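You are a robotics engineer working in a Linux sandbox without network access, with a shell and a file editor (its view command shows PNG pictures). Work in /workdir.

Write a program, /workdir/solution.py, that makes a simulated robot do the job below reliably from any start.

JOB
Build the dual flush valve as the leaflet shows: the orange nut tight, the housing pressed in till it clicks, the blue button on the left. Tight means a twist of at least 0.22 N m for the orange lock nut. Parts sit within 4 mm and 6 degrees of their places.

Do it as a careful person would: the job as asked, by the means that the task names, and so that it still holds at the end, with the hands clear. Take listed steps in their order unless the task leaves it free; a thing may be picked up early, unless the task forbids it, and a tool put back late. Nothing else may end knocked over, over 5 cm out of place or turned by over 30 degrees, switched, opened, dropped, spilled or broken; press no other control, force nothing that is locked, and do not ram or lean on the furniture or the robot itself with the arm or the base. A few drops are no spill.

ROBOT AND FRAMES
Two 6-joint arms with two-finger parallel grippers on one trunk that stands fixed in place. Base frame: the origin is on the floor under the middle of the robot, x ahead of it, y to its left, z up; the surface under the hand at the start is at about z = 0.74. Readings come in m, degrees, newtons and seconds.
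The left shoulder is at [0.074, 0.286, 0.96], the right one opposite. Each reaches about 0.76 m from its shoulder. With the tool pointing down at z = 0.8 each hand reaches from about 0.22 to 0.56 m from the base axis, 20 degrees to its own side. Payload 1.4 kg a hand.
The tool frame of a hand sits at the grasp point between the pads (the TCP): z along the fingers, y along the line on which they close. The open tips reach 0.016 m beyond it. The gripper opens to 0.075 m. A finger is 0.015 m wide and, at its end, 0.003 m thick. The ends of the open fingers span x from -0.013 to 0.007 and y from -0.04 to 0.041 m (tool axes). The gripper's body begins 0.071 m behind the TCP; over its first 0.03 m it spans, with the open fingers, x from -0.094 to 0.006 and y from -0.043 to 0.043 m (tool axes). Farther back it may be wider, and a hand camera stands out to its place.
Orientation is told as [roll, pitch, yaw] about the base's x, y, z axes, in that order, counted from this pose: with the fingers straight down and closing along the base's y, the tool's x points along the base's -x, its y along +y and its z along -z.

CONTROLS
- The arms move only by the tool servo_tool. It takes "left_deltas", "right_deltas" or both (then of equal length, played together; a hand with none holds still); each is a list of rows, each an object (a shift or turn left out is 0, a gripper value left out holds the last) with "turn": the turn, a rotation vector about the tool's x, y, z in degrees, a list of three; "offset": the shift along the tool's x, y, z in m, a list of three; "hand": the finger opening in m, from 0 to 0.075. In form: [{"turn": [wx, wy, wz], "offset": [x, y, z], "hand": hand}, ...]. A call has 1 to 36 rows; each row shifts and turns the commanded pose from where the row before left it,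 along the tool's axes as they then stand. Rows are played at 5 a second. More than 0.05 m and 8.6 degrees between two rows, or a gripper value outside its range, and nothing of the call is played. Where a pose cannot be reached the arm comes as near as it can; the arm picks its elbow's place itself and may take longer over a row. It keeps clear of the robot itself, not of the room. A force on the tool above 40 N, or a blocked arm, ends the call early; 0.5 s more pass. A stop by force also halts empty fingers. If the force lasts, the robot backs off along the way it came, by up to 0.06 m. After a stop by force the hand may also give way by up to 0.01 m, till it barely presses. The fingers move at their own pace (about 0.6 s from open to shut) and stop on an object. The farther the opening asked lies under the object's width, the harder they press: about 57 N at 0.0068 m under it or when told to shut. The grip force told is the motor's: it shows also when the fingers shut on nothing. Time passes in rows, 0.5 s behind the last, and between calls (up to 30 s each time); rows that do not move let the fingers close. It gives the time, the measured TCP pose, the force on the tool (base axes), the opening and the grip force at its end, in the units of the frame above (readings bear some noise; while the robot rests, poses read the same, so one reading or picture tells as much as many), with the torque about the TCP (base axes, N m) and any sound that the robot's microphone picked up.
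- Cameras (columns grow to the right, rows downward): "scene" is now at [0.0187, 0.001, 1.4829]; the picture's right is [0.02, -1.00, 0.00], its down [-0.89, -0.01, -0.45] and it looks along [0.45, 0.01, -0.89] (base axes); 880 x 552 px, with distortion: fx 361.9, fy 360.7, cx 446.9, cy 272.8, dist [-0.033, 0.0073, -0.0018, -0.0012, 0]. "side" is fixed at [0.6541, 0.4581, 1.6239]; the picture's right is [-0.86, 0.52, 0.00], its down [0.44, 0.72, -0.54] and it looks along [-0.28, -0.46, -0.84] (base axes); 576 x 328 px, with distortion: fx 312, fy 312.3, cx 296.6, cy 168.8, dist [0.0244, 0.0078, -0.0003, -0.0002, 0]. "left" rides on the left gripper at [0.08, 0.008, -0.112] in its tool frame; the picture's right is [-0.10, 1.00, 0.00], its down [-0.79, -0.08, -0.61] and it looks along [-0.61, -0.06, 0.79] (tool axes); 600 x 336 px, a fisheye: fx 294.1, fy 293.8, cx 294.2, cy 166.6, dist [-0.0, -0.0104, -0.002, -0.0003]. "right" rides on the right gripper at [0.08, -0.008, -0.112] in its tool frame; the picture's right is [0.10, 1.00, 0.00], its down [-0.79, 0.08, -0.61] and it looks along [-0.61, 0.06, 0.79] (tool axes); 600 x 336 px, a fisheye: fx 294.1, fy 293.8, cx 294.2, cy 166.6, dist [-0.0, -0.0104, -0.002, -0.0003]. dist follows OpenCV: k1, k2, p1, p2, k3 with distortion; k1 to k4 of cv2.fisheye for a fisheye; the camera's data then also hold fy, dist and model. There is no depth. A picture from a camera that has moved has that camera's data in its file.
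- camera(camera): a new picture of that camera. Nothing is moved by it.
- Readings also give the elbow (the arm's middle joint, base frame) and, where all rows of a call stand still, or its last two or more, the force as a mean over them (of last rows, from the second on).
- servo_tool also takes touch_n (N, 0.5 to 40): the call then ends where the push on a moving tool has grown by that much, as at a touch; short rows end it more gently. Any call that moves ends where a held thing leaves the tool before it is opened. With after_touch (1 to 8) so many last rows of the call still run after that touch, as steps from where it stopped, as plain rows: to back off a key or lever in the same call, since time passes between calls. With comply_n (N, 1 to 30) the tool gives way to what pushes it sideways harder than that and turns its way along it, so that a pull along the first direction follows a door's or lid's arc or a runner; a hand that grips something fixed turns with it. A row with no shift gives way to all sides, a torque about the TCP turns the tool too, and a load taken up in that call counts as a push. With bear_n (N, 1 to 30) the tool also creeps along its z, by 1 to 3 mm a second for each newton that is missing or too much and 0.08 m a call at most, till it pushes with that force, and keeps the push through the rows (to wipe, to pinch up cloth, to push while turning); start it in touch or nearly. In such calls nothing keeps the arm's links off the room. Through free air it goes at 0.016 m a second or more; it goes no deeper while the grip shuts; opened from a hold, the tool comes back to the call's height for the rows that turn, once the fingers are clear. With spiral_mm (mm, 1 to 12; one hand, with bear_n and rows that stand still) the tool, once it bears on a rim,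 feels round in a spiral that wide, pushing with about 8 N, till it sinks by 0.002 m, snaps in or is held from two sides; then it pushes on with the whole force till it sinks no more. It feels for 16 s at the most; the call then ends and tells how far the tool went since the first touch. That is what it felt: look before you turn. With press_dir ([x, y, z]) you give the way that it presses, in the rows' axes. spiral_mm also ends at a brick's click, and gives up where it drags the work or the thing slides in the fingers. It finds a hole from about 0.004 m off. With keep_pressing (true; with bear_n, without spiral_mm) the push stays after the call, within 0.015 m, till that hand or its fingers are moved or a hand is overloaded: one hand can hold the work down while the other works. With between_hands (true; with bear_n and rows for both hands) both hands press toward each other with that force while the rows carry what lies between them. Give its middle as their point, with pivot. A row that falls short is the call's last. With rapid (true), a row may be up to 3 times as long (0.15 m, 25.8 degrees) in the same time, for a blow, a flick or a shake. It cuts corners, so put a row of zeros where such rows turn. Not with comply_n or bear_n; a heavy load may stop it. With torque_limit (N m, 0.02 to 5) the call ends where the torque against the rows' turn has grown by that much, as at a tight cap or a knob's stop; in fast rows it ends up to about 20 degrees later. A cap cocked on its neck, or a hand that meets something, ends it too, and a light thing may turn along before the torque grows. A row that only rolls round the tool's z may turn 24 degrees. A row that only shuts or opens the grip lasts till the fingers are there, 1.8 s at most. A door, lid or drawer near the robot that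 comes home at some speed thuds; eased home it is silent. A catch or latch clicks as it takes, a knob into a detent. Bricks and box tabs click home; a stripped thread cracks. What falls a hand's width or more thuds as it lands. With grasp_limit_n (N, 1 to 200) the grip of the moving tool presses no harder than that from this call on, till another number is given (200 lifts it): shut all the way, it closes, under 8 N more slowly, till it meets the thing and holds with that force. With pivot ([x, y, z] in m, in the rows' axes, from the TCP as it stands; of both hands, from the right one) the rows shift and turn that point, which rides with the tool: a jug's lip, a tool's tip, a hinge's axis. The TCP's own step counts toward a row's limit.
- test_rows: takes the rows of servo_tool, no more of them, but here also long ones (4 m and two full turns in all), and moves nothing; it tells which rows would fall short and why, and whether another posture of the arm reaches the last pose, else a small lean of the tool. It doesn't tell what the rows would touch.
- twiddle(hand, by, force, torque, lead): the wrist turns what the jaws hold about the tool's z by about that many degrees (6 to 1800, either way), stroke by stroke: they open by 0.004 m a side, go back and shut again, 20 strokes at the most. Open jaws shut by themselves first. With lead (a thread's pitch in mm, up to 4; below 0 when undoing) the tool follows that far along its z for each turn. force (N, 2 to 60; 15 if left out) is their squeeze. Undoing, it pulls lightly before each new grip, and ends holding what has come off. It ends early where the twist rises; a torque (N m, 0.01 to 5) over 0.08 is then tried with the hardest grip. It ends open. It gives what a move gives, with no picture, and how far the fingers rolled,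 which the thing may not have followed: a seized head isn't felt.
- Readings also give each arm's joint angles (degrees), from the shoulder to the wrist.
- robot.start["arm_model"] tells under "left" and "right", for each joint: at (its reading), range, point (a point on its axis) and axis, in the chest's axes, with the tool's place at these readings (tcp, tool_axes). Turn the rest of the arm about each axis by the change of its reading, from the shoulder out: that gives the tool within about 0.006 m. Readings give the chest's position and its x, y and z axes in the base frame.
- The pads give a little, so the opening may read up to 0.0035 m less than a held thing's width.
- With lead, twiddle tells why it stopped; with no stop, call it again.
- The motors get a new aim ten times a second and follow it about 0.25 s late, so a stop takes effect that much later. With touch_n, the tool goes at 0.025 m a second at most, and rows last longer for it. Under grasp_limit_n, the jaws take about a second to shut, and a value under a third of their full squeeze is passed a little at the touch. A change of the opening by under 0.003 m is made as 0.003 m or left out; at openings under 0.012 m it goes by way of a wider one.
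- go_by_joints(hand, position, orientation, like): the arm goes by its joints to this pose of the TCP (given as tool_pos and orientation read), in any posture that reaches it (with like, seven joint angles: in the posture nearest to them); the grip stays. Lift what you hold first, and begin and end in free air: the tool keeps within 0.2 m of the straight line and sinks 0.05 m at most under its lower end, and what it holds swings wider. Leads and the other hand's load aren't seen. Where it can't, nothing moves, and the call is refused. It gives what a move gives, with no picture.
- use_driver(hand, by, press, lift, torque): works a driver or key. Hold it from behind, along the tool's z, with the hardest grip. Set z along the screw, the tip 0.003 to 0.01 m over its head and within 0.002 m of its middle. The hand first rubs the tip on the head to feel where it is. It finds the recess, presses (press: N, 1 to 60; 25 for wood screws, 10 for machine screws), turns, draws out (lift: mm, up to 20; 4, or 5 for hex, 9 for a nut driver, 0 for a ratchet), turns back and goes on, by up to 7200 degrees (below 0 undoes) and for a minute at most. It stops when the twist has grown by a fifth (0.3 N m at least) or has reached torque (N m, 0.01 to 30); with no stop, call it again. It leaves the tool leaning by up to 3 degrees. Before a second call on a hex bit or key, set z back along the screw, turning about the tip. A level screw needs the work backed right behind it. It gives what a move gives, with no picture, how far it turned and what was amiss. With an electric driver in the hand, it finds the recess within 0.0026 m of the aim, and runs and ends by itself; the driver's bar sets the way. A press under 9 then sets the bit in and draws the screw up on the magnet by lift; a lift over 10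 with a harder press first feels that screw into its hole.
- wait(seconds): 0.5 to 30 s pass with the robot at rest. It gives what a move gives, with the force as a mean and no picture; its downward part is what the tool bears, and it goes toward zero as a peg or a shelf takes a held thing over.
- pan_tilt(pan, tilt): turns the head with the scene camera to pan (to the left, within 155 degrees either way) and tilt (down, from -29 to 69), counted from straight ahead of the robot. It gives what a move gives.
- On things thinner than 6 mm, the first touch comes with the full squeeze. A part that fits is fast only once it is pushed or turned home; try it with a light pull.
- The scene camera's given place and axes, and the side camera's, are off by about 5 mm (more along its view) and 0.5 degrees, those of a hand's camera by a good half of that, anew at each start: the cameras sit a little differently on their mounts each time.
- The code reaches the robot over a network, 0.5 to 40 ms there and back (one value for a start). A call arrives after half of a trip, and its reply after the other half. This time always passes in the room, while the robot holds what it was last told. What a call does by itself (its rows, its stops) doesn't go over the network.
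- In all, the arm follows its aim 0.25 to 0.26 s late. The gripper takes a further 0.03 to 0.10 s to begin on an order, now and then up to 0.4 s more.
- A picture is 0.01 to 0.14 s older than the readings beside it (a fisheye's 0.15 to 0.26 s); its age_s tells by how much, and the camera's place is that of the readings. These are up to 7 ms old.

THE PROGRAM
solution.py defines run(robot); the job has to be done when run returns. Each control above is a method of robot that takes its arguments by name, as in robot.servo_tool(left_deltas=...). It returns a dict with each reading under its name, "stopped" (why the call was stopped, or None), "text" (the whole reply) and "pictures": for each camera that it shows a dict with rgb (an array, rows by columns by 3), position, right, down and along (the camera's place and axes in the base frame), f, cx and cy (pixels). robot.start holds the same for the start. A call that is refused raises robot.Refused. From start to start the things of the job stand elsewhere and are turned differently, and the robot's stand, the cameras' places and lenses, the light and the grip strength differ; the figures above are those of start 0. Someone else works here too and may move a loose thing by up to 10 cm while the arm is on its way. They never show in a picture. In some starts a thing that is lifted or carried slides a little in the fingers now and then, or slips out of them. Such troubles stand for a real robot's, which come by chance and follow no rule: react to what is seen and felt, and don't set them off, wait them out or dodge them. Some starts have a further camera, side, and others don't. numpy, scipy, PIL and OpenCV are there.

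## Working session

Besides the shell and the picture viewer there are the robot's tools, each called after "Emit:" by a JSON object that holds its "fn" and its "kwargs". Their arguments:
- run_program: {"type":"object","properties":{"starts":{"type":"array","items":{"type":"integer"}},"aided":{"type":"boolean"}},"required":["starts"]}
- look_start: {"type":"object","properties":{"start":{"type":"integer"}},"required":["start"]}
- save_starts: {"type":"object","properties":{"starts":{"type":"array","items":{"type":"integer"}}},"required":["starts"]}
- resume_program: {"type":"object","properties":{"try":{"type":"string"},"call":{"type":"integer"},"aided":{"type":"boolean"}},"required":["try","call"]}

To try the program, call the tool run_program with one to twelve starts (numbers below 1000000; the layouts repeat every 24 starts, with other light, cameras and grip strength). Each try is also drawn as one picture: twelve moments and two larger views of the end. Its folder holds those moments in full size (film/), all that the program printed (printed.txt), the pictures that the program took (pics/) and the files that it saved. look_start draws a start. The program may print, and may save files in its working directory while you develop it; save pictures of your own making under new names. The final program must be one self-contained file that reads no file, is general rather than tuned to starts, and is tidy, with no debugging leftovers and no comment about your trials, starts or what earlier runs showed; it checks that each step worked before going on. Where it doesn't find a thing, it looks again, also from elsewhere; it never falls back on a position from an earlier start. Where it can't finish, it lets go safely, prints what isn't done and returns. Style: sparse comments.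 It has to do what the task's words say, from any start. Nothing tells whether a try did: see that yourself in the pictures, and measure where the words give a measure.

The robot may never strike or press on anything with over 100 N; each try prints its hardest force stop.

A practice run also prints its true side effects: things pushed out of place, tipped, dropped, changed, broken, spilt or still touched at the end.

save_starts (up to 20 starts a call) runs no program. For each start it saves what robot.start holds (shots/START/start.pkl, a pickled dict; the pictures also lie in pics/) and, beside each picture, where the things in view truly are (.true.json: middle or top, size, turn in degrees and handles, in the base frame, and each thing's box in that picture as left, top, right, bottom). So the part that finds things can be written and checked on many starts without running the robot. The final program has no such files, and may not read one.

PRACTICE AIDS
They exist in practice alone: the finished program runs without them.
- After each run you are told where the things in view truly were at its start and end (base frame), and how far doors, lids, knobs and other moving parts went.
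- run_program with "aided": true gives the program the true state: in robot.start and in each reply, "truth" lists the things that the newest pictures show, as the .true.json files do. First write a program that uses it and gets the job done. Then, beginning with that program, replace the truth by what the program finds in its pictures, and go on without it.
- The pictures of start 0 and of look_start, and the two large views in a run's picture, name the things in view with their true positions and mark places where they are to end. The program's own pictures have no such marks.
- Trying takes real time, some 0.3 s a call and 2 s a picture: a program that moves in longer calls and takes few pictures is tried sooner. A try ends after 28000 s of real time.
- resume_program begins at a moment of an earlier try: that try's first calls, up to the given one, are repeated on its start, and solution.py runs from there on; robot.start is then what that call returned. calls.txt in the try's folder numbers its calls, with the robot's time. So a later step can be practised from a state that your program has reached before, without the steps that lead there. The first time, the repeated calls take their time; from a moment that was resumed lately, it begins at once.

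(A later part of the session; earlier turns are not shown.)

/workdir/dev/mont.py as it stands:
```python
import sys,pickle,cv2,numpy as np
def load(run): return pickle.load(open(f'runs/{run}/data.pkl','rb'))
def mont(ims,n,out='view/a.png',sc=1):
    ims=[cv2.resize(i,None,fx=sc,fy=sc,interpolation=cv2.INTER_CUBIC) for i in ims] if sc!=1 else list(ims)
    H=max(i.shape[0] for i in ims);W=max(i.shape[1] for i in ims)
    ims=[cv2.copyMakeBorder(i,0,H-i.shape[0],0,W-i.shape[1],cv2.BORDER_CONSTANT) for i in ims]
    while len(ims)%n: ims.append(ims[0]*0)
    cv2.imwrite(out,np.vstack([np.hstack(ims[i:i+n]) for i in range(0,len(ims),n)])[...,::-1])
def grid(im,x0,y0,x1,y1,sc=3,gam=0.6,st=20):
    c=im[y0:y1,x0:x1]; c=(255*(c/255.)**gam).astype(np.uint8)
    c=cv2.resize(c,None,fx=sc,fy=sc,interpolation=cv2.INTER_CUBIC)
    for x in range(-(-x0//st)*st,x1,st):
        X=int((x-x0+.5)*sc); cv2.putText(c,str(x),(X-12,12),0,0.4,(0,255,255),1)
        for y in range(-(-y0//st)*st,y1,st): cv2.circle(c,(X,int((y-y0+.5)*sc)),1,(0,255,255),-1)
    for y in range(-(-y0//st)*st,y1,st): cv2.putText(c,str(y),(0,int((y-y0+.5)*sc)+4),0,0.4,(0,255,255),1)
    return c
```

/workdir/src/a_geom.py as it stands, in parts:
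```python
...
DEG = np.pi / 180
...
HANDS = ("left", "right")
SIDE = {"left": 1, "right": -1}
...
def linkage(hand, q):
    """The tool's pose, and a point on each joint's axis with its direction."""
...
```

View /workdir/view/a.png

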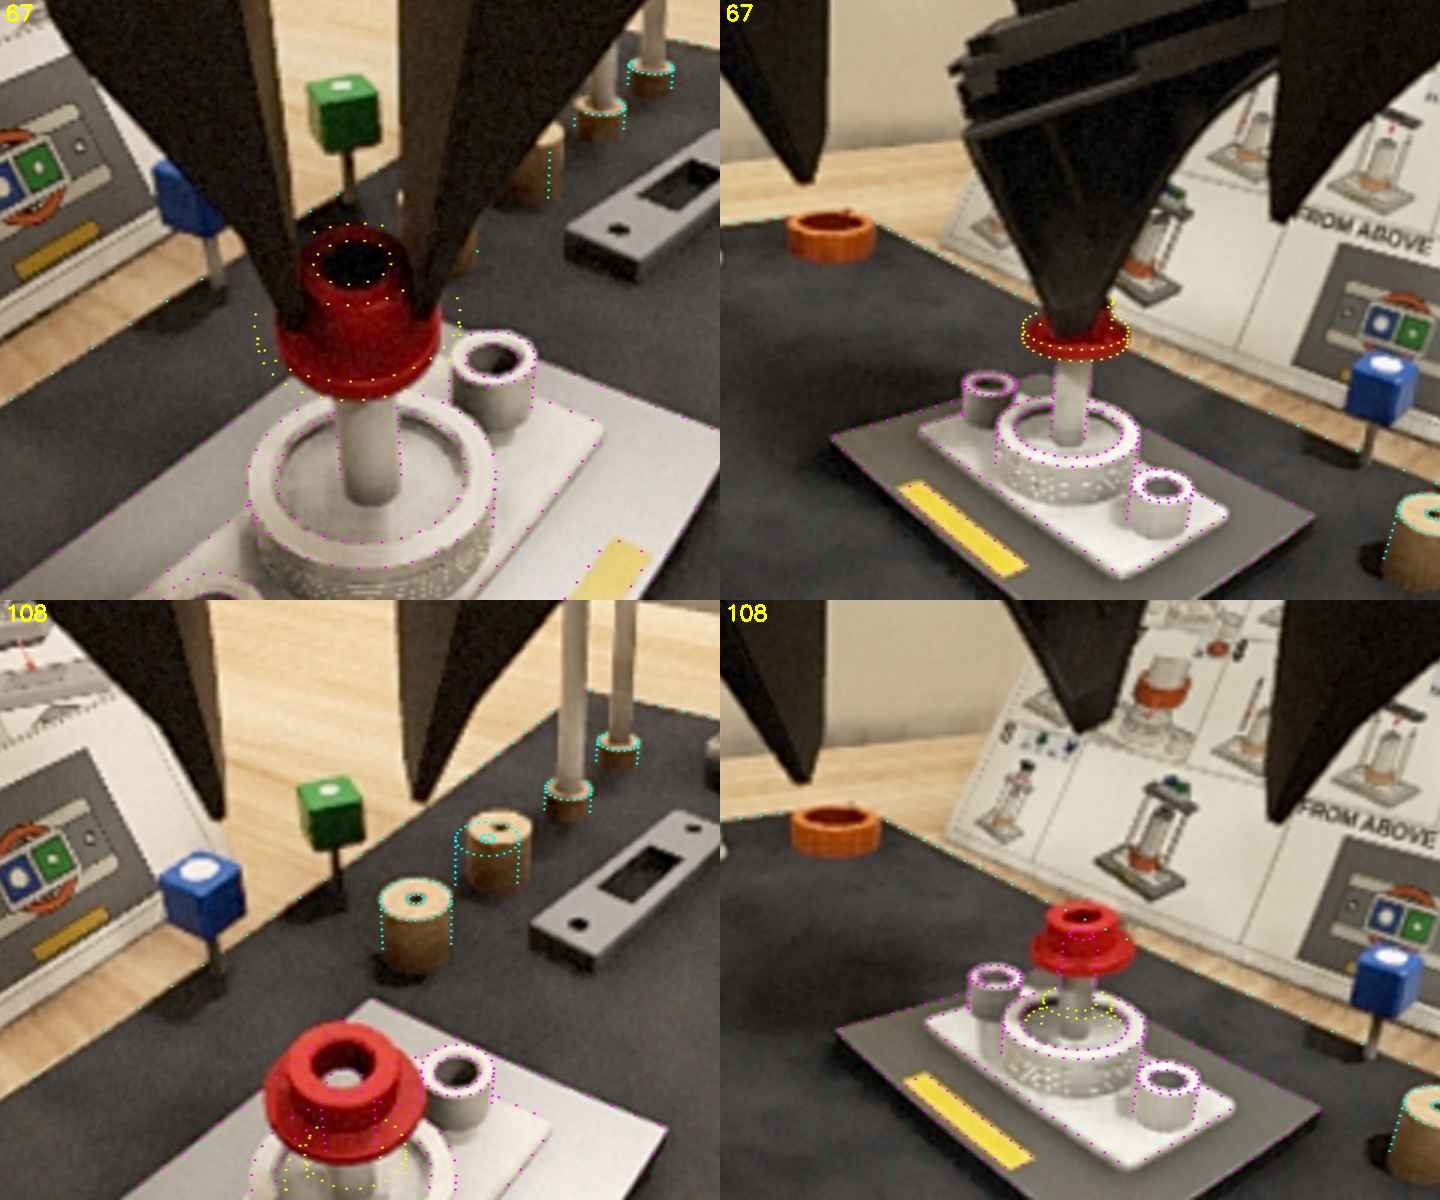

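```bash
cd /workdir && cat > dev/lagplot.py <<'E'
import sys; sys.path+=['/workdir/dev']
from vis import *
for run in sys.argv[1:]:
  Rec=pickle.load(open(glob.glob(f'/workdir/runs/{run}*/rec.pkl')[0],'rb')); prev={}; D=[]
  for r in Rec:
    if r[0]=='cmd' and r[1]<248:
        _,n,h,aim,q,F,T,w=r
        if h in prev: D.append((h,(q-prev[h])/DEG,(aim-q)/DEG,np.hypot(*(linkage(h,q)[1][4][:2]-(.06,.3*SIDE[h])))))
        prev[h]=q
  for h in HANDS:
    for j in range(6):
        for s in(1,-1):
            v=np.array([(d[3],d[2][j]) for d in D if d[0]==h and 12>d[1][j]*s>.5])
            if len(v)>2: print(h,j+1,s,len(v),'lead',np.percentile(v[:,1]*s,[15,50,85]),'slope/reach %.1f'%np.polyfit(v[:,0],v[:,1]*s,1)[0],end=' | ')
        print()
E
python dev/lagplot.py 011
```

```text
left 1 -1 3 lead [0.21 0.29 0.33] slope/reach -1.7 | 
left 2 1 8 lead [0.95 1.06 1.4 ] slope/reach 12.9 | left 2 -1 5 lead [0.8  1.31 2.09] slope/reach 28.0 | 
left 3 1 11 lead [0.37 0.69 1.43] slope/reach -0.4 | left 3 -1 3 lead [0.82 1.13 1.19] slope/reach -1.0 | 
left 4 1 7 lead [0.08 0.5  0.64] slope/reach -1.5 | left 4 -1 13 lead [0.22 0.59 1.08] slope/reach 2.4 | 
left 5 1 4 lead [0.43 0.67 0.82] slope/reach 1.1 | left 5 -1 7 lead [0.38 0.66 0.94] slope/reach 1.3 | 
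left 6 1 5 lead [0.73 0.8  0.84] slope/reach 0.6 | left 6 -1 5 lead [0.23 0.46 0.55] slope/reach 0.5 | 

right 2 1 11 lead [0.55 1.16 1.25] slope/reach 2.6 | right 2 -1 7 lead [0.05 1.04 1.43] slope/reach 25.6 | 
right 3 1 12 lead [0.53 0.75 1.72] slope/reach 1.6 | right 3 -1 5 lead [0.65 0.9  1.02] slope/reach -0.3 | 
right 4 1 9 lead [0.24 0.41 0.64] slope/reach -0.2 | right 4 -1 15 lead [0.47 0.74 2.03] slope/reach 2.5 | 
right 5 1 6 lead [0.39 0.51 0.65] slope/reach -1.2 | right 5 -1 5 lead [0.53 0.67 0.8 ] slope/reach 1.8 | 
right 6 1 11 lead [0.22 0.34 0.58] slope/reach 1.6 | right 6 -1 8 lead [0.41 0.52 0.58] slope/reach 0.9 | 
```

```bash
cd /workdir && wc -l src/*.py dev/*.py
```

```text
   131 src/a_geom.py
   309 src/b_vision.py
   128 src/c_shapes.py
   152 src/d_arm.py
   210 src/e_scene.py
   171 src/f_find.py
   155 src/g_plan.py
   133 src/h_eyes.py
   162 src/i_job.py
    62 dev/base.py
     5 dev/build.py
   109 dev/debug.py
    60 dev/exp1.py
    15 dev/exp2.py
    30 dev/exp3.py
    23 dev/fake.py
    69 dev/fit_dims.py
    33 dev/fit_finger.py
    17 dev/kin0.py
    15 dev/lagplot.py
     3 dev/m1.py
    16 dev/mont.py
     8 dev/ov.py
    13 dev/plot.py
    24 dev/replay.py
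    23 dev/t1.py
    22 dev/t2.py
    19 dev/t3.py
    41 dev/vis.py
  2158 total
```

```bash
cd /workdir && cat src/a_geom.py src/b_vision.py src/c_shapes.py
```

```text
"""Builds the dual flush valve, guided by edge models fitted to the hand cameras' pictures."""
from functools import lru_cache
from itertools import islice, product

import cv2
import numpy as np
from scipy import ndimage
from scipy.linalg import block_diag
from scipy.spatial.distance import cdist
from scipy.spatial.transform import Rotation

MM = 1e-3
DEG = np.pi / 180
UP = np.array([0.0, 0.0, 1.0])
HANDS = ("left", "right")
SIDE = {"left": 1, "right": -1}
DOWN = np.diag([-1.0, 1.0, -1.0])
TABLE_Z, BOARD_Z = 0.740, 0.749


class Trouble(Exception):
    """A step that did not work out."""


# ---------------------------------------------------------------- poses

def unit(v):
    return v / np.maximum(np.linalg.norm(v, axis=-1, keepdims=True), 1e-12)


def rot(v):
    return cv2.Rodrigues(np.array(v, float))[0]


def rotvec(r):
    return Rotation.from_matrix(r).as_rotvec()


def pose(p=(0, 0, 0), r=None):
    t = np.eye(4)
    t[:3, 3] = p
    if r is not None:
        t[:3, :3] = r
    return t


def upright(p, yaw=0.0):
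    return pose(p, rot(UP * yaw))


def inv(t):
    return pose(-t[:3, :3].T @ t[:3, 3], t[:3, :3].T)


def apply(t, points):
    return np.asarray(points) @ t[:3, :3].T + t[:3, 3]


def nudge(t, d):
    """The pose t shifted by d[:3] and turned about its origin by d[3:], in the parent's axes."""
    return pose(t[:3, 3] + d[:3], rot(d[3:]) @ t[:3, :3])


def gap(a, b):
    """The nudge that takes b to a."""
    return np.r_[a[:3, 3] - b[:3, 3], rotvec(a[:3, :3] @ b[:3, :3].T)]


def yaw_of(t):
    return np.arctan2(t[1, 0] - t[0, 1], t[0, 0] + t[1, 1])


def lean_of(t):
    return np.arccos(np.clip(t[2, 2], -1, 1))


def wrap(angle, period=2 * np.pi):
    return (angle + period / 2) % period - period / 2


def heading(azimuth):
    return np.array([np.cos(azimuth), np.sin(azimuth), 0.0])


def attitude(azimuth, tilt):
    """Tool axes for fingers that point down, leaning by tilt toward azimuth."""
    return rot(UP * azimuth) @ rot((0, -tilt, 0)) @ DOWN


# ---------------------------------------------------------------- arm

def linkage(hand, q):
    """The tool's pose, and a point on each joint's axis with its direction."""
    s = SIDE[hand]
    steps = ((0.06, 0.3 * s, 0.96), (0.02, 0, 0), (0, 0, 0.264), (-0.06, 0, 0.245), (0, 0, 0.074), (0, 0, 0))
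    axes = np.array([[0, 0, -s], [0, 1, 0], [0, 1, 0], [0, 1, 0], [-s, 0, 0], [0, 1, 0]], float)
    p, r, points, dirs = np.zeros(3), np.eye(3), [], []
    for step, axis, angle in zip(steps, axes, q):
        p = p + r @ step
        points.append(p)
        dirs.append(r @ axis)
        r = r @ rot(axis * angle)
    t = pose(p + r @ (0.044, -0.1663 * s, 0), r @ np.array([[1, 0, 0], [0, 0, -s], [0, s, 0]]))
    return t, np.array(points), np.array(dirs)


def forward(hand, q):
    return linkage(hand, q)[0]


def inverse(hand, t):
    s, upper, fore = SIDE[hand], 0.264, np.hypot(0.06, 0.245)
    x, z = t[:3, 0], t[:3, 2]
    wrist = t[:3, 3] - 0.044 * x - 0.1663 * z - (0.06, 0.3 * s, 0.96)
    azimuth = np.arctan2(wrist[1], wrist[0])
    out, across = heading(azimuth), heading(azimuth + np.pi / 2)
    link = unit(z - across * (z @ across))
    knuckle = wrist - 0.074 * link
    radius, height = knuckle @ out - 0.02, knuckle[2]
    c = (radius ** 2 + height ** 2 - upper ** 2 - fore ** 2) / (2 * upper * fore)
    if abs(c) > 1:
        return None
    bend = np.arccos(c)
    q2 = np.arctan2(radius, height) - np.arctan2(fore * np.sin(bend), upper + fore * c)
    q3 = bend + np.arctan2(0.06, 0.245)
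    q4 = np.arctan2(link @ out, link[2]) % (2 * np.pi) - q2 - q3
    u = out * link[2] - UP * (link @ out)
    return np.array([-s * azimuth, q2, q3, q4, np.arctan2(z @ link, -s * (z @ across)),
                     s * np.arctan2(t[:3, 1] @ u, x @ u)])


# ---------------------------------------------------------------- edge models

BRIGHT = np.ones(3) / np.sqrt(3)
ANY = np.zeros(3)


def ticks(a, b):
    return np.linspace(a, b, int(np.clip((b - a) / 8 + 2, 2, 16)))


def outside(beyond):
    return np.linalg.norm(np.maximum(beyond, 0), axis=1) + np.minimum(beyond.max(1), 0)


class Shape:
    """Solids that hide things and edges to look for; given in mm, kept in m.

    An edge's hint is the change of colour met on crossing it outward. The skin is a set of points
    on the outside, the core one inside the material.
    """

    def __init__(self):
        self.tubes, self.hulls, self.walls, self.edges = [], [], [], []
        self.skin = self.core = np.zeros((0, 3))

    def circle(self, radius, z, at=(0, 0), hint=ANY):
        a = np.linspace(0, 2 * np.pi, int(np.clip(4 * radius, 20, 64)), endpoint=False)
        out = np.c_[np.cos(a), np.sin(a), 0 * a]
        self._add(out * radius + (*at, z), np.cross(UP, out), out, hint)
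        return self

    def line(self, a, b, out=UP, hint=ANY, step=2.5):
        a, b = np.array(a, float), np.array(b, float)
        n = max(2, int(np.linalg.norm(b - a) / step))
        self._add(a + (b - a) * ((np.arange(n) + 0.5) / n)[:, None], unit(b - a), np.array(out, float), hint)
        return self

    def rect(self, half_x, half_y, z, at=(0, 0), hint=ANY, step=2.5, trim=1.0):
        for s in (-1, 1):
            x, y = at[0] + s * half_x, at[1] + s * half_y
            self.line((x, at[1] - half_y + trim, z), (x, at[1] + half_y - trim, z), (s, 0, 0), hint, step)
            self.line((at[0] - half_x + trim, y, z), (at[0] + half_x - trim, y, z), (0, s, 0), hint, step)
        return self

    def wall(self, radius, z0, z1, at=(0, 0), hint=ANY):
        n = int(np.clip((z1 - z0) / 1.5, 2, 30))
        z = z0 + (z1 - z0) * (np.arange(n) + 0.5) / n
        self.walls.append((np.array(at) * MM, radius * MM, z * MM, hint))
        return self

    def tube(self, outer, z0, z1, bore=0.0, at=(0, 0)):
        self.tubes.append(np.array([*at, bore, outer, z0, z1]) * MM)
        self._cover([(*at, z) + outer * heading(a) for z in ticks(z0, z1) for a in np.arange(16) * np.pi / 8])
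        return self

    def block(self, half_x, half_y, z0, z1, at=(0, 0)):
        """A box with all its edges."""
        for x in (-half_x, half_x):
            for y in (-half_y, half_y):
                self.line((at[0] + x, at[1] + y, z0 + 1), (at[0] + x, at[1] + y, z1 - 1), (x, y, 0))
        return self.rect(half_x, half_y, z0, at).rect(half_x, half_y, z1, at).box(half_x, half_y, z0, z1, at)

    def box(self, half_x, half_y, z0, z1, at=(0, 0)):
        self._cover([(at[0] + x, at[1] + y, z)
                     for x in ticks(-half_x, half_x) for y in ticks(-half_y, half_y) for z in (z0, z1)])
        return self.hull([(1, 0, 0, at[0] + half_x), (-1, 0, 0, half_x - at[0]), (0, 1, 0, at[1] + half_y),
                          (0, -1, 0, half_y - at[1]), (0, 0, 1, z1), (0, 0, -1, -z0)])

    def hull(self, planes):
        """A solid in which a x + b y + c z <= d for each plane (a, b, c, d)."""
        planes = np.array(planes, float)
        self.hulls.append(planes / np.linalg.norm(planes[:, :3], axis=1, keepdims=True) * (1, 1, 1, MM))
        return self

    def filled(self, xs, ys, zs):
        self.core = np.vstack([self.core, np.array(list(product(xs, ys, zs))) * MM])
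        return self

    def filled_ring(self, radius, *zs):
        for a in np.arange(12) * np.pi / 6:
            self.filled([radius * np.cos(a)], [radius * np.sin(a)], zs)
        return self

    def _cover(self, points):
        self.skin = np.vstack([self.skin, np.array(points) * MM])
        self.middle = (self.skin.min(0) + self.skin.max(0)) / 2
        self.radius = np.linalg.norm(self.skin - self.middle, axis=1).max()

    def _add(self, points, along, out, hint):
        self.edges.append(np.hstack([points * MM] + [np.broadcast_to(v, points.shape) for v in (along, out, hint)]))

    def outline(self, eye):
        """Rows of point, tangent, outward direction and hint, as seen from eye."""
        rows = list(self.edges)
        for at, radius, z, hint in self.walls:
            to_eye = eye[:2] - at
            turn = np.arccos(min(1.0, radius / max(np.linalg.norm(to_eye), 1e-9)))
            for s in (-1, 1):
                out = heading(np.arctan2(to_eye[1], to_eye[0]) + s * turn)
                row = np.tile(np.r_[at + radius * out[:2], 0, UP, out, hint], (len(z), 1))
                row[:, 2] = z
                rows.append(row)
        return np.vstack(rows)

    def hides(self, eye, points, grow):
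        """Which points lie behind this shape's solids, these grown by so much."""
        ray = points - eye
        ray = np.where(np.abs(ray) < 1e-9, 1e-9, ray)
        hidden = np.zeros(len(points), bool)
        for planes in self.hulls:
            rate = ray @ planes[:, :3].T + 1e-12
            t = (planes[:, 3] + grow - planes[:, :3] @ eye) / rate
            hidden |= np.where(rate < 0, t, 0).max(1, initial=0) < np.where(rate > 0, t, 1).min(1, initial=1)
        for x, y, bore, outer, z0, z1 in self.tubes:
            a, b = (z0 - grow - eye[2]) / ray[:, 2], (z1 + grow - eye[2]) / ray[:, 2]
            t0, t1 = np.maximum(np.minimum(a, b), 0), np.minimum(np.maximum(a, b), 1)
            start, flat = eye[:2] - (x, y), ray[:, :2]
            nearest = np.clip(-(flat @ start) / (flat ** 2).sum(1), t0, np.maximum(t0, t1))
            r = [np.linalg.norm(start + flat * t[:, None], axis=1) for t in (nearest, t0, t1)]
            hidden |= (t0 < t1) & (r[0] < outer + grow) & (np.maximum(r[1], r[2]) > bore - grow)
        return hidden

    def distance(self, points):
        """About how far each point lies outside the solids."""
        nearest = np.full(len(points), np.inf)
        for planes in self.hulls:
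            beyond = points @ planes[:, :3].T - planes[:, 3]
            nearest = np.minimum(nearest, outside(beyond))
        for x, y, bore, outer, z0, z1 in self.tubes:
            r, z = np.hypot(points[:, 0] - x, points[:, 1] - y), points[:, 2]
            nearest = np.minimum(nearest, outside(np.c_[r - outer, (bore or -1) - r, z0 - z, z - z1]))
        return nearest


class Picture:
    def __init__(self, data):
        self.data = data
        self.rgb = cv2.GaussianBlur(np.asarray(data["rgb"], np.float32), (0, 0), 0.5)
        self.focal = np.array([data["f"], data.get("fy", data["f"])])
        self.centre = np.array([data["cx"], data["cy"]])
        self.dist = np.array(data.get("dist", np.zeros(5)), float)
        self.fisheye = data.get("model") == "fisheye"
        u, _, vt = np.linalg.svd(np.array([data["right"], data["down"], data["along"]], float).T)
        self.told = pose(data["position"], u @ vt)
        self.arm = self.width = self.mount = self.camera = self.clear = self.edges = self.tints = None
        self.free = np.zeros(self.rgb.shape[:2], np.uint8)
        self.free[3:-3, 3:-3] = 1
        if self.fisheye:
            v, u = np.indices(self.free.shape)
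            self.free[np.hypot(u - self.centre[0], v - self.centre[1]) > 0.99 * data["f"]] = 0

    def project(self, points):
        k = self.dist
        r = np.maximum(np.hypot(points[..., 0], points[..., 1]), 1e-9)
        if self.fisheye:
            a = np.arctan2(r, points[..., 2])
            b = np.minimum(a * a, 2.5)
            flat = points[..., :2] * (a * (1 + b * (k[0] + b * (k[1] + b * (k[2] + b * k[3])))) / r)[..., None]
        else:
            x, y = (points[..., i] / np.maximum(points[..., 2], 1e-3) for i in (0, 1))
            b = np.minimum(x * x + y * y, 3.0)
            g = 1 + b * (k[0] + b * (k[1] + b * k[4]))
            flat = np.stack([x * g + 2 * k[2] * x * y + k[3] * (b + 2 * x * x),
                             y * g + 2 * k[3] * x * y + k[2] * (b + 2 * y * y)], -1)
        return flat * self.focal + self.centre

    def rays(self, pixels):
        pixels = np.asarray(pixels, float).reshape(-1, 1, 2)
        k = np.array([[self.focal[0], 0, self.centre[0]], [0, self.focal[1], self.centre[1]], [0, 0, 1]])
        flat = (cv2.fisheye if self.fisheye else cv2).undistortPoints(pixels, k, self.dist).reshape(-1, 2)
        return unit(np.c_[flat, np.ones(len(flat))])

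    def shows(self, pixels, mask=None):
        mask = self.free if mask is None else mask
        u = np.clip(np.rint(pixels[..., 0]), 0, mask.shape[1] - 1).astype(int)
        v = np.clip(np.rint(pixels[..., 1]), 0, mask.shape[0] - 1).astype(int)
        return mask[v, u] > 0

    def colours(self, pixels):
        flat = pixels.reshape(-1, 2).astype(np.float32)
        grid = np.resize(flat, (len(flat) // 256 + 1, 256, 2))
        values = cv2.remap(self.rgb, grid[..., 0], grid[..., 1], cv2.INTER_CUBIC, borderMode=cv2.BORDER_REPLICATE)
        return values.reshape(-1, 3)[:len(flat)].reshape(*pixels.shape[:-1], 3)


class Term:
    """A shape in a picture; place(x) is its pose in the camera's frame for the unknowns x."""

    def __init__(self, picture, shape, place, screens=(), mask=None, weight=1.0, thing=None):
        self.picture, self.shape, self.place = picture, shape, place
        self.screens, self.mask, self.weight, self.thing = screens, mask, weight, thing

    def sample(self, x):
        t = self.place(x)
        eye = inv(t)[:3, 3]
        rows = self.shape.outline(eye)
        points = apply(t, rows[:, :3])
        pixels = self.picture.project(points)
        keep = self.picture.shows(pixels, self.mask) & (points[:, 2] > 0.01)
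        keep &= ~self.shape.hides(eye, rows[:, :3], -0.25 * MM)
        for shape, place, grow in self.screens:
            back = inv(place(x))
            keep[keep] = ~shape.hides(back[:3, 3], apply(back, points[keep]), grow)
        rows, pixels = rows[keep], pixels[keep]
        along, out = (self.picture.project(apply(t, rows[:, :3] + 1e-4 * rows[:, i:i + 3])) - pixels for i in (3, 6))
        normal = unit(along)[:, ::-1] * (1, -1)
        normal *= np.where((normal * out).sum(1) < 0, -1, 1)[:, None]
        self.points, self.hints, self.pixels, self.normal = rows[:, :3], rows[:, 9:], pixels, normal
        return len(rows)

    def slopes(self, x, basis):
        """How far each sample moves along its normal for each column of basis, in pixels."""
        moved = np.array([apply(self.place(x + 0.01 * b), self.points) for b in basis.T])
        return ((self.picture.project(moved) - self.pixels) * self.normal).sum(2).T / 0.01

    def peaks(self, reach):
        """For each half pixel along the normals: where the best edge near it lies, and its strength."""
        s = np.arange(-2 * reach - 2, 2 * reach + 3) / 2
        line = self.pixels[:, None] + self.normal[:, None] * s[:, None]
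        along = (self.normal[:, ::-1] * (1, -1))[:, None]
        colour = sum(self.picture.colours(line + along * k) for k in (-1.2, 0, 1.2)) / 3
        slope = colour[:, 2:] - colour[:, :-2]
        size = np.where(self.hints.any(1)[:, None], np.einsum("nsc,nc->ns", slope, self.hints),
                        np.linalg.norm(slope, axis=2))
        before, here, after = size[:, :-2], size[:, 1:-1], size[:, 2:]
        floor = 3.0 + 0.03 * colour[:, 2:-2].mean(2)
        peak = (here >= before) & (here > after) & (here > floor) & self.picture.shows(line[:, 2:-2], self.mask)
        spot = s[2:-2] + 0.25 * np.clip((before - after) / np.minimum(before - 2 * here + after, -1e-6), -1, 1)
        strength = np.where(peak, (here - floor) / (np.maximum(here, floor) + floor), 0)
        return spot, strength


def nearest_edges(spot, strength, width):
    """Tables over the half pixels: the edge that draws most there, and how strongly."""
    grid = (np.arange(spot.shape[1]) - spot.shape[1] // 2) / 2
    order = np.argsort(-strength, axis=1)[:, :10]
    spot, strength = np.take_along_axis(spot, order, 1), np.take_along_axis(strength, order, 1)
    draw = strength[:, None] / (1 + ((spot[:, None] - grid[:, None]) / width) ** 2)
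    best = draw.argmax(2)
    return np.take_along_axis(spot, best, 1), np.take_along_axis(strength, best, 1)


class Fit:
    """Finds the unknowns that lay the terms' edges on those of their pictures.

    The prior has mean 0 and the covariance spread @ spread.T; a vector means its diagonal.
    """

    NOISE = 1.2

    def __init__(self, terms, spread, tries=150, start=None):
        self.terms = terms
        self.basis = np.diag(spread)[:, np.asarray(spread) > 0] if np.ndim(spread) == 1 else spread
        self.z = np.zeros(self.basis.shape[1]) if start is None else np.linalg.lstsq(self.basis, start, None)[0]
        self.info = np.eye(len(self.z))
        self.support = self.score = 0.0
        self.counts, self.supports = [0] * len(terms), [0.0] * len(terms)
        if tries:
            self._round(None, (4.0, 2.0, 1.0), tries)
        for reach, widths in ((5, (1.5, 1.0)), (3, (0.8,)), (3, (0.7,))):
            self._round(reach, widths, 1)
        self.x = self.basis @ self.z
        self.cov = self.basis @ np.linalg.inv(self.info) @ self.basis.T

    def count(self, thing):
        return sum(n for term, n in zip(self.terms, self.counts) if term.thing is thing)

    def backing(self, thing):
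        """How well the pictures show this thing's edges where they were laid, from 0 to 1."""
        total = sum(n * s for term, n, s in zip(self.terms, self.counts, self.supports) if term.thing is thing)
        return total / max(self.count(thing), 1)

    def _round(self, reach, widths, tries):
        x = self.basis @ self.z
        self.counts = [term.sample(x) for term in self.terms]
        live = [term for term, n in zip(self.terms, self.counts) if n]
        if not live:
            return
        slopes = np.vstack([term.slopes(x, self.basis) for term in live])
        weight = np.concatenate([np.full(len(term.pixels), term.weight) for term in live]) / self.NOISE ** 2
        if reach is None:
            reach = int(np.clip(2.5 * np.percentile(np.linalg.norm(slopes, axis=1), 85) + 3, 4, 45))
        spot, strength = (np.vstack(part) for part in zip(*(term.peaks(reach) for term in live)))
        steps = np.random.default_rng(0).normal(size=(tries, len(self.z))) * np.linspace(0, 1.3, tries)[:, None]
        rows = np.arange(len(slopes))
        for width in widths:
            where, power = nearest_edges(spot, strength, width)
            for turn in range(6):
                shift = steps @ slopes.T
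                index = np.clip(np.rint(2 * shift).astype(int) + 2 * reach, 0, 4 * reach)
                miss = where[rows, index] - shift
                near = 1 / (1 + (miss / width) ** 2)
                draw = power[rows, index] * near
                if turn == 5:
                    break
                w = draw * near * weight
                info = (slopes.T * w[:, None]) @ slopes + np.eye(len(self.z))
                pull = (w * miss) @ slopes - steps - self.z
                steps = steps + np.linalg.solve(info, pull[..., None])[..., 0]
            gain = draw @ weight * max(width, 1.0) ** 2 - ((steps + self.z) ** 2).sum(1)
            order = np.argsort(-gain)
            steps = steps[order[:max(1, len(steps) // 2)]]
        best = order[0]
        self.z, self.info, self.score = self.z + steps[0], info[best], gain[best]
        self.support = draw[best].mean()
        self.miss, self.draw = miss[best], draw[best]
        self.supports = [d.mean() if len(d) else 0.0 for d in np.split(draw[best], np.cumsum(self.counts)[:-1])]


# ---------------------------------------------------------------- gripper, fixtures and parts

FINGER_TIP = 16 * MM
FINGER_BACK = np.array([(6.6, 3.0, 15), (6.65, 3.7, 11), (6.7, 4.35, 7), (6.75, 5.8, -1), (6.8, 7.2, -10),
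                        (6.9, 11.0, -20), (7.0, 14.8, -29), (7.05, 18.05, -37), (7.1, 21.3, -45), (7.2, 24.45, -53)])
FINGER_FACE = np.array([(-5.8, 0.1, 14), (-11.1, 0.1, 8), (-16.3, 0.1, 2), (-25.7, 0.7, -8), (-35.5, 1.4, -19),
                        (-44.7, 1.9, -30)])


def finger_edges(width):
    shape, w = Shape(), width / 2 / MM
    for s in (-1, 1):
        for path, out in ((FINGER_BACK, s), (FINGER_FACE, -s)):
            path = (path + (0, w, 0)) * (1, s, 1)
            for a, b in zip(path, path[1:]):
                shape.line(a, b, (0, out, 0), BRIGHT, 2.0)
        for k in (0.6, 0.7, 0.8):
            shape.line((6.6, s * (w + k), 16), (6.6, s * (w + k + 1.3), 16), (1, 0, 1), BRIGHT)
    return shape


@lru_cache(None)
def gripper_solid(millimetres):
    shape, w = Shape(), millimetres / 2
    for s in (-1, 1):
        common = [(1, 0, 0, 7), (0, -s, 0, -w), (-1, 0, 0.9, 18.4), (0, 0, 1, 16), (0, 0, -1, 75)]
        shape.hull(common + [(0, s, 0.165, w + 5.4)])
        shape.hull(common + [(0, s, 0.4, w + 3), (0, s, 0, w + 27)])
    return shape.box(50, 64, -90, -63, (-42, 0)).tube(30, -200, -90, 0, (-44, 0))


@lru_cache(None)
def gripper_balls(millimetres):
    """Rows of centre and radius that outline the gripper, its camera and the wrist."""
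    w, balls = millimetres / 2, []
    for z in (16, 13, 10, 6, 2, -3, -9, -16, -24, -32, -40, -48, -56):
        thick = np.interp(-z, -FINGER_BACK[:, 2], FINGER_BACK[:, 1])
        far = np.interp(-z, (-16, -2, 30, 48), (-4, -16.5, -46, -90))
        for k in np.linspace(0, 1, int((6.6 - far) / (5 if z > 0 else 10)) + 2):
            for y in (w, w + thick * (1 - 0.5 * k)):
                balls += [(6.6 + (far - 6.6) * k, s * y, z, 0.03 * (16 - z)) for s in (-1, 1)]
    span = max(w + 18, 42)
    balls += [(x, y, -74, 11) for x in np.linspace(-86, -2, 8) for y in np.linspace(-span, span, 9)]
    balls += [(x, 0, -120, 5) for x in range(0, 80, 10)] + [(86, y, -119, 18) for y in (-8, 8)]
    balls += [(-44, 0, z, 36) for z in (-110, -130, -150, -170)]
    return np.array(balls) * MM


SOCKET_Y = 45.0
PEGS = ((65, -115), (65, -165))
HOLDERS = ((65, -240), (65, -300))
MAT_X, MAT_HALF = -20.4, (147.1, 387.9)
STRIP = np.array([-46.7, 0, 11.6])


def outlet_shape():
    s = Shape().rect(55, 75, 11.6, step=4).box(55, 75, 0, 11.6)
    s.rect(5.2, 30, STRIP[2], STRIP[:2], -unit(np.array([1, 0.8, -1.8])))
    s.rect(27, 56.1, 17.2, trim=3, step=3).box(27, 56.1, 11.6, 17.2)
    s.circle(25, 35.5).circle(19, 35.5).wall(25, 19, 35.5).tube(25, 17.2, 35.5, 19).tube(19, 17.2, 28)
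    s.wall(6, 31.5, 67).circle(4.2, 70).tube(6, 20, 68.5)
    for at in ((0, SOCKET_Y), (0, -SOCKET_Y)):
        s.circle(10, 34.8, at).circle(6.2, 33.8, at, BRIGHT).wall(10, 19, 34.8, at).tube(10, 17.2, 34.8, 7.2, at)
    return s


def board_shape():
    s = Shape().rect(*MAT_HALF, 0, (MAT_X, 0), BRIGHT, 8).box(150, 390, -9, 0, (MAT_X, 0))
    for at in PEGS:
        s.circle(13, 25.6, at).circle(2.9, 25.6, at, BRIGHT).wall(13, 2, 25.6, at).tube(13, 0, 25.6, 2.9, at)
    for at in HOLDERS:
        s.circle(11.1, 13.7, at).wall(11.1, 1, 13.7, at).tube(11.1, 0, 13.7, 6.2, at)
    return s


def sleeve(shape, outer, z0, z1, bore):
    return shape.circle(outer, z0).circle(outer, z1).wall(outer, z0, z1).tube(outer, z0, z1, bore)


def seal_shape():
    s = sleeve(Shape(), 17.8, 0, 4.1, 6.5).filled_ring(15, 2).filled_ring(9.5, 12)
    return s.circle(12, 14.8).wall(12, 4.1, 14.8).tube(12, 0, 14.8, 6.5).circle(6.5, 14.8).circle(6.5, 0)


def tube_shape():
    s = sleeve(Shape(), 14, 0, 5.7, 6.5).filled_ring(8, 10, 40, 70)
    return s.circle(10, 80).wall(10, 5.7, 80).tube(10, 0, 80, 6.5).circle(6.5, 80).circle(6.5, 0)


def float_shape(height):
    s = sleeve(Shape(), 17.5, 0, height, 11.3).filled_ring(14.5, 3, height - 3)
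    return s.circle(11.3, height - 0.3).circle(11.3, 0.3)


def cage_shape():
    s = sleeve(sleeve(Shape(), 24.7, 0, 4, 18.5), 21.5, 73, 82, 18.5).filled_ring(21, 2, 78)
    return s.circle(18.5, 82).circle(18.5, 0).wall(21.5, 8, 73).tube(21.5, 4, 73, 18.5)


def nut_shape():
    s = sleeve(Shape(), 28.7, 0, 19, 25.3).filled_ring(26.5, 5, 16)
    return s.tube(28.7, 15, 19, 22).circle(22, 19).circle(25.3, 0)


def leg_shape():
    s = Shape().wall(6, 1, 125.3).circle(6, 125.3).circle(6, 0).tube(6, 0, 125.3).filled([0], [0], range(20, 125, 8))
    return s.wall(3.5, 125.3, 135).circle(3, 136).tube(3.2, 125.3, 136)


def bridge_shape():
    s = Shape().filled((-12, 12), range(-50, 51, 10), [6]).filled([0], (-32, 32), [6])
    for z in (0, 11):
        s.rect(15.5, 55.5, z, trim=3).rect(9.3, 21.4, z, hint=BRIGHT)
        s.circle(3.9, z, (0, SOCKET_Y), BRIGHT).circle(3.9, z, (0, -SOCKET_Y), BRIGHT)
    return s.box(15.5, 55.5, 0, 11)


def housing_shape():
    s = Shape().rect(17, 30, 24, trim=2).rect(17, 30, 8, trim=2).box(17, 30, 8, 24).block(9, 21, 0, 8)
    s.filled((-14.5, 14.5), range(-28, 29, 7), [23])
    for y in (-13.8, 13.8):
        s.rect(12.2, 12.6, 24, (0, y), BRIGHT)
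    return s


def button_shape(dot):
    s = Shape().block(11.2, 11.2, 26, 48).filled((-9, 9), (-9, 9), (28, 37, 46))
    return s.circle(dot, 48, hint=-BRIGHT).wall(2.5, 1, 26).tube(2.5, 0, 26)
```

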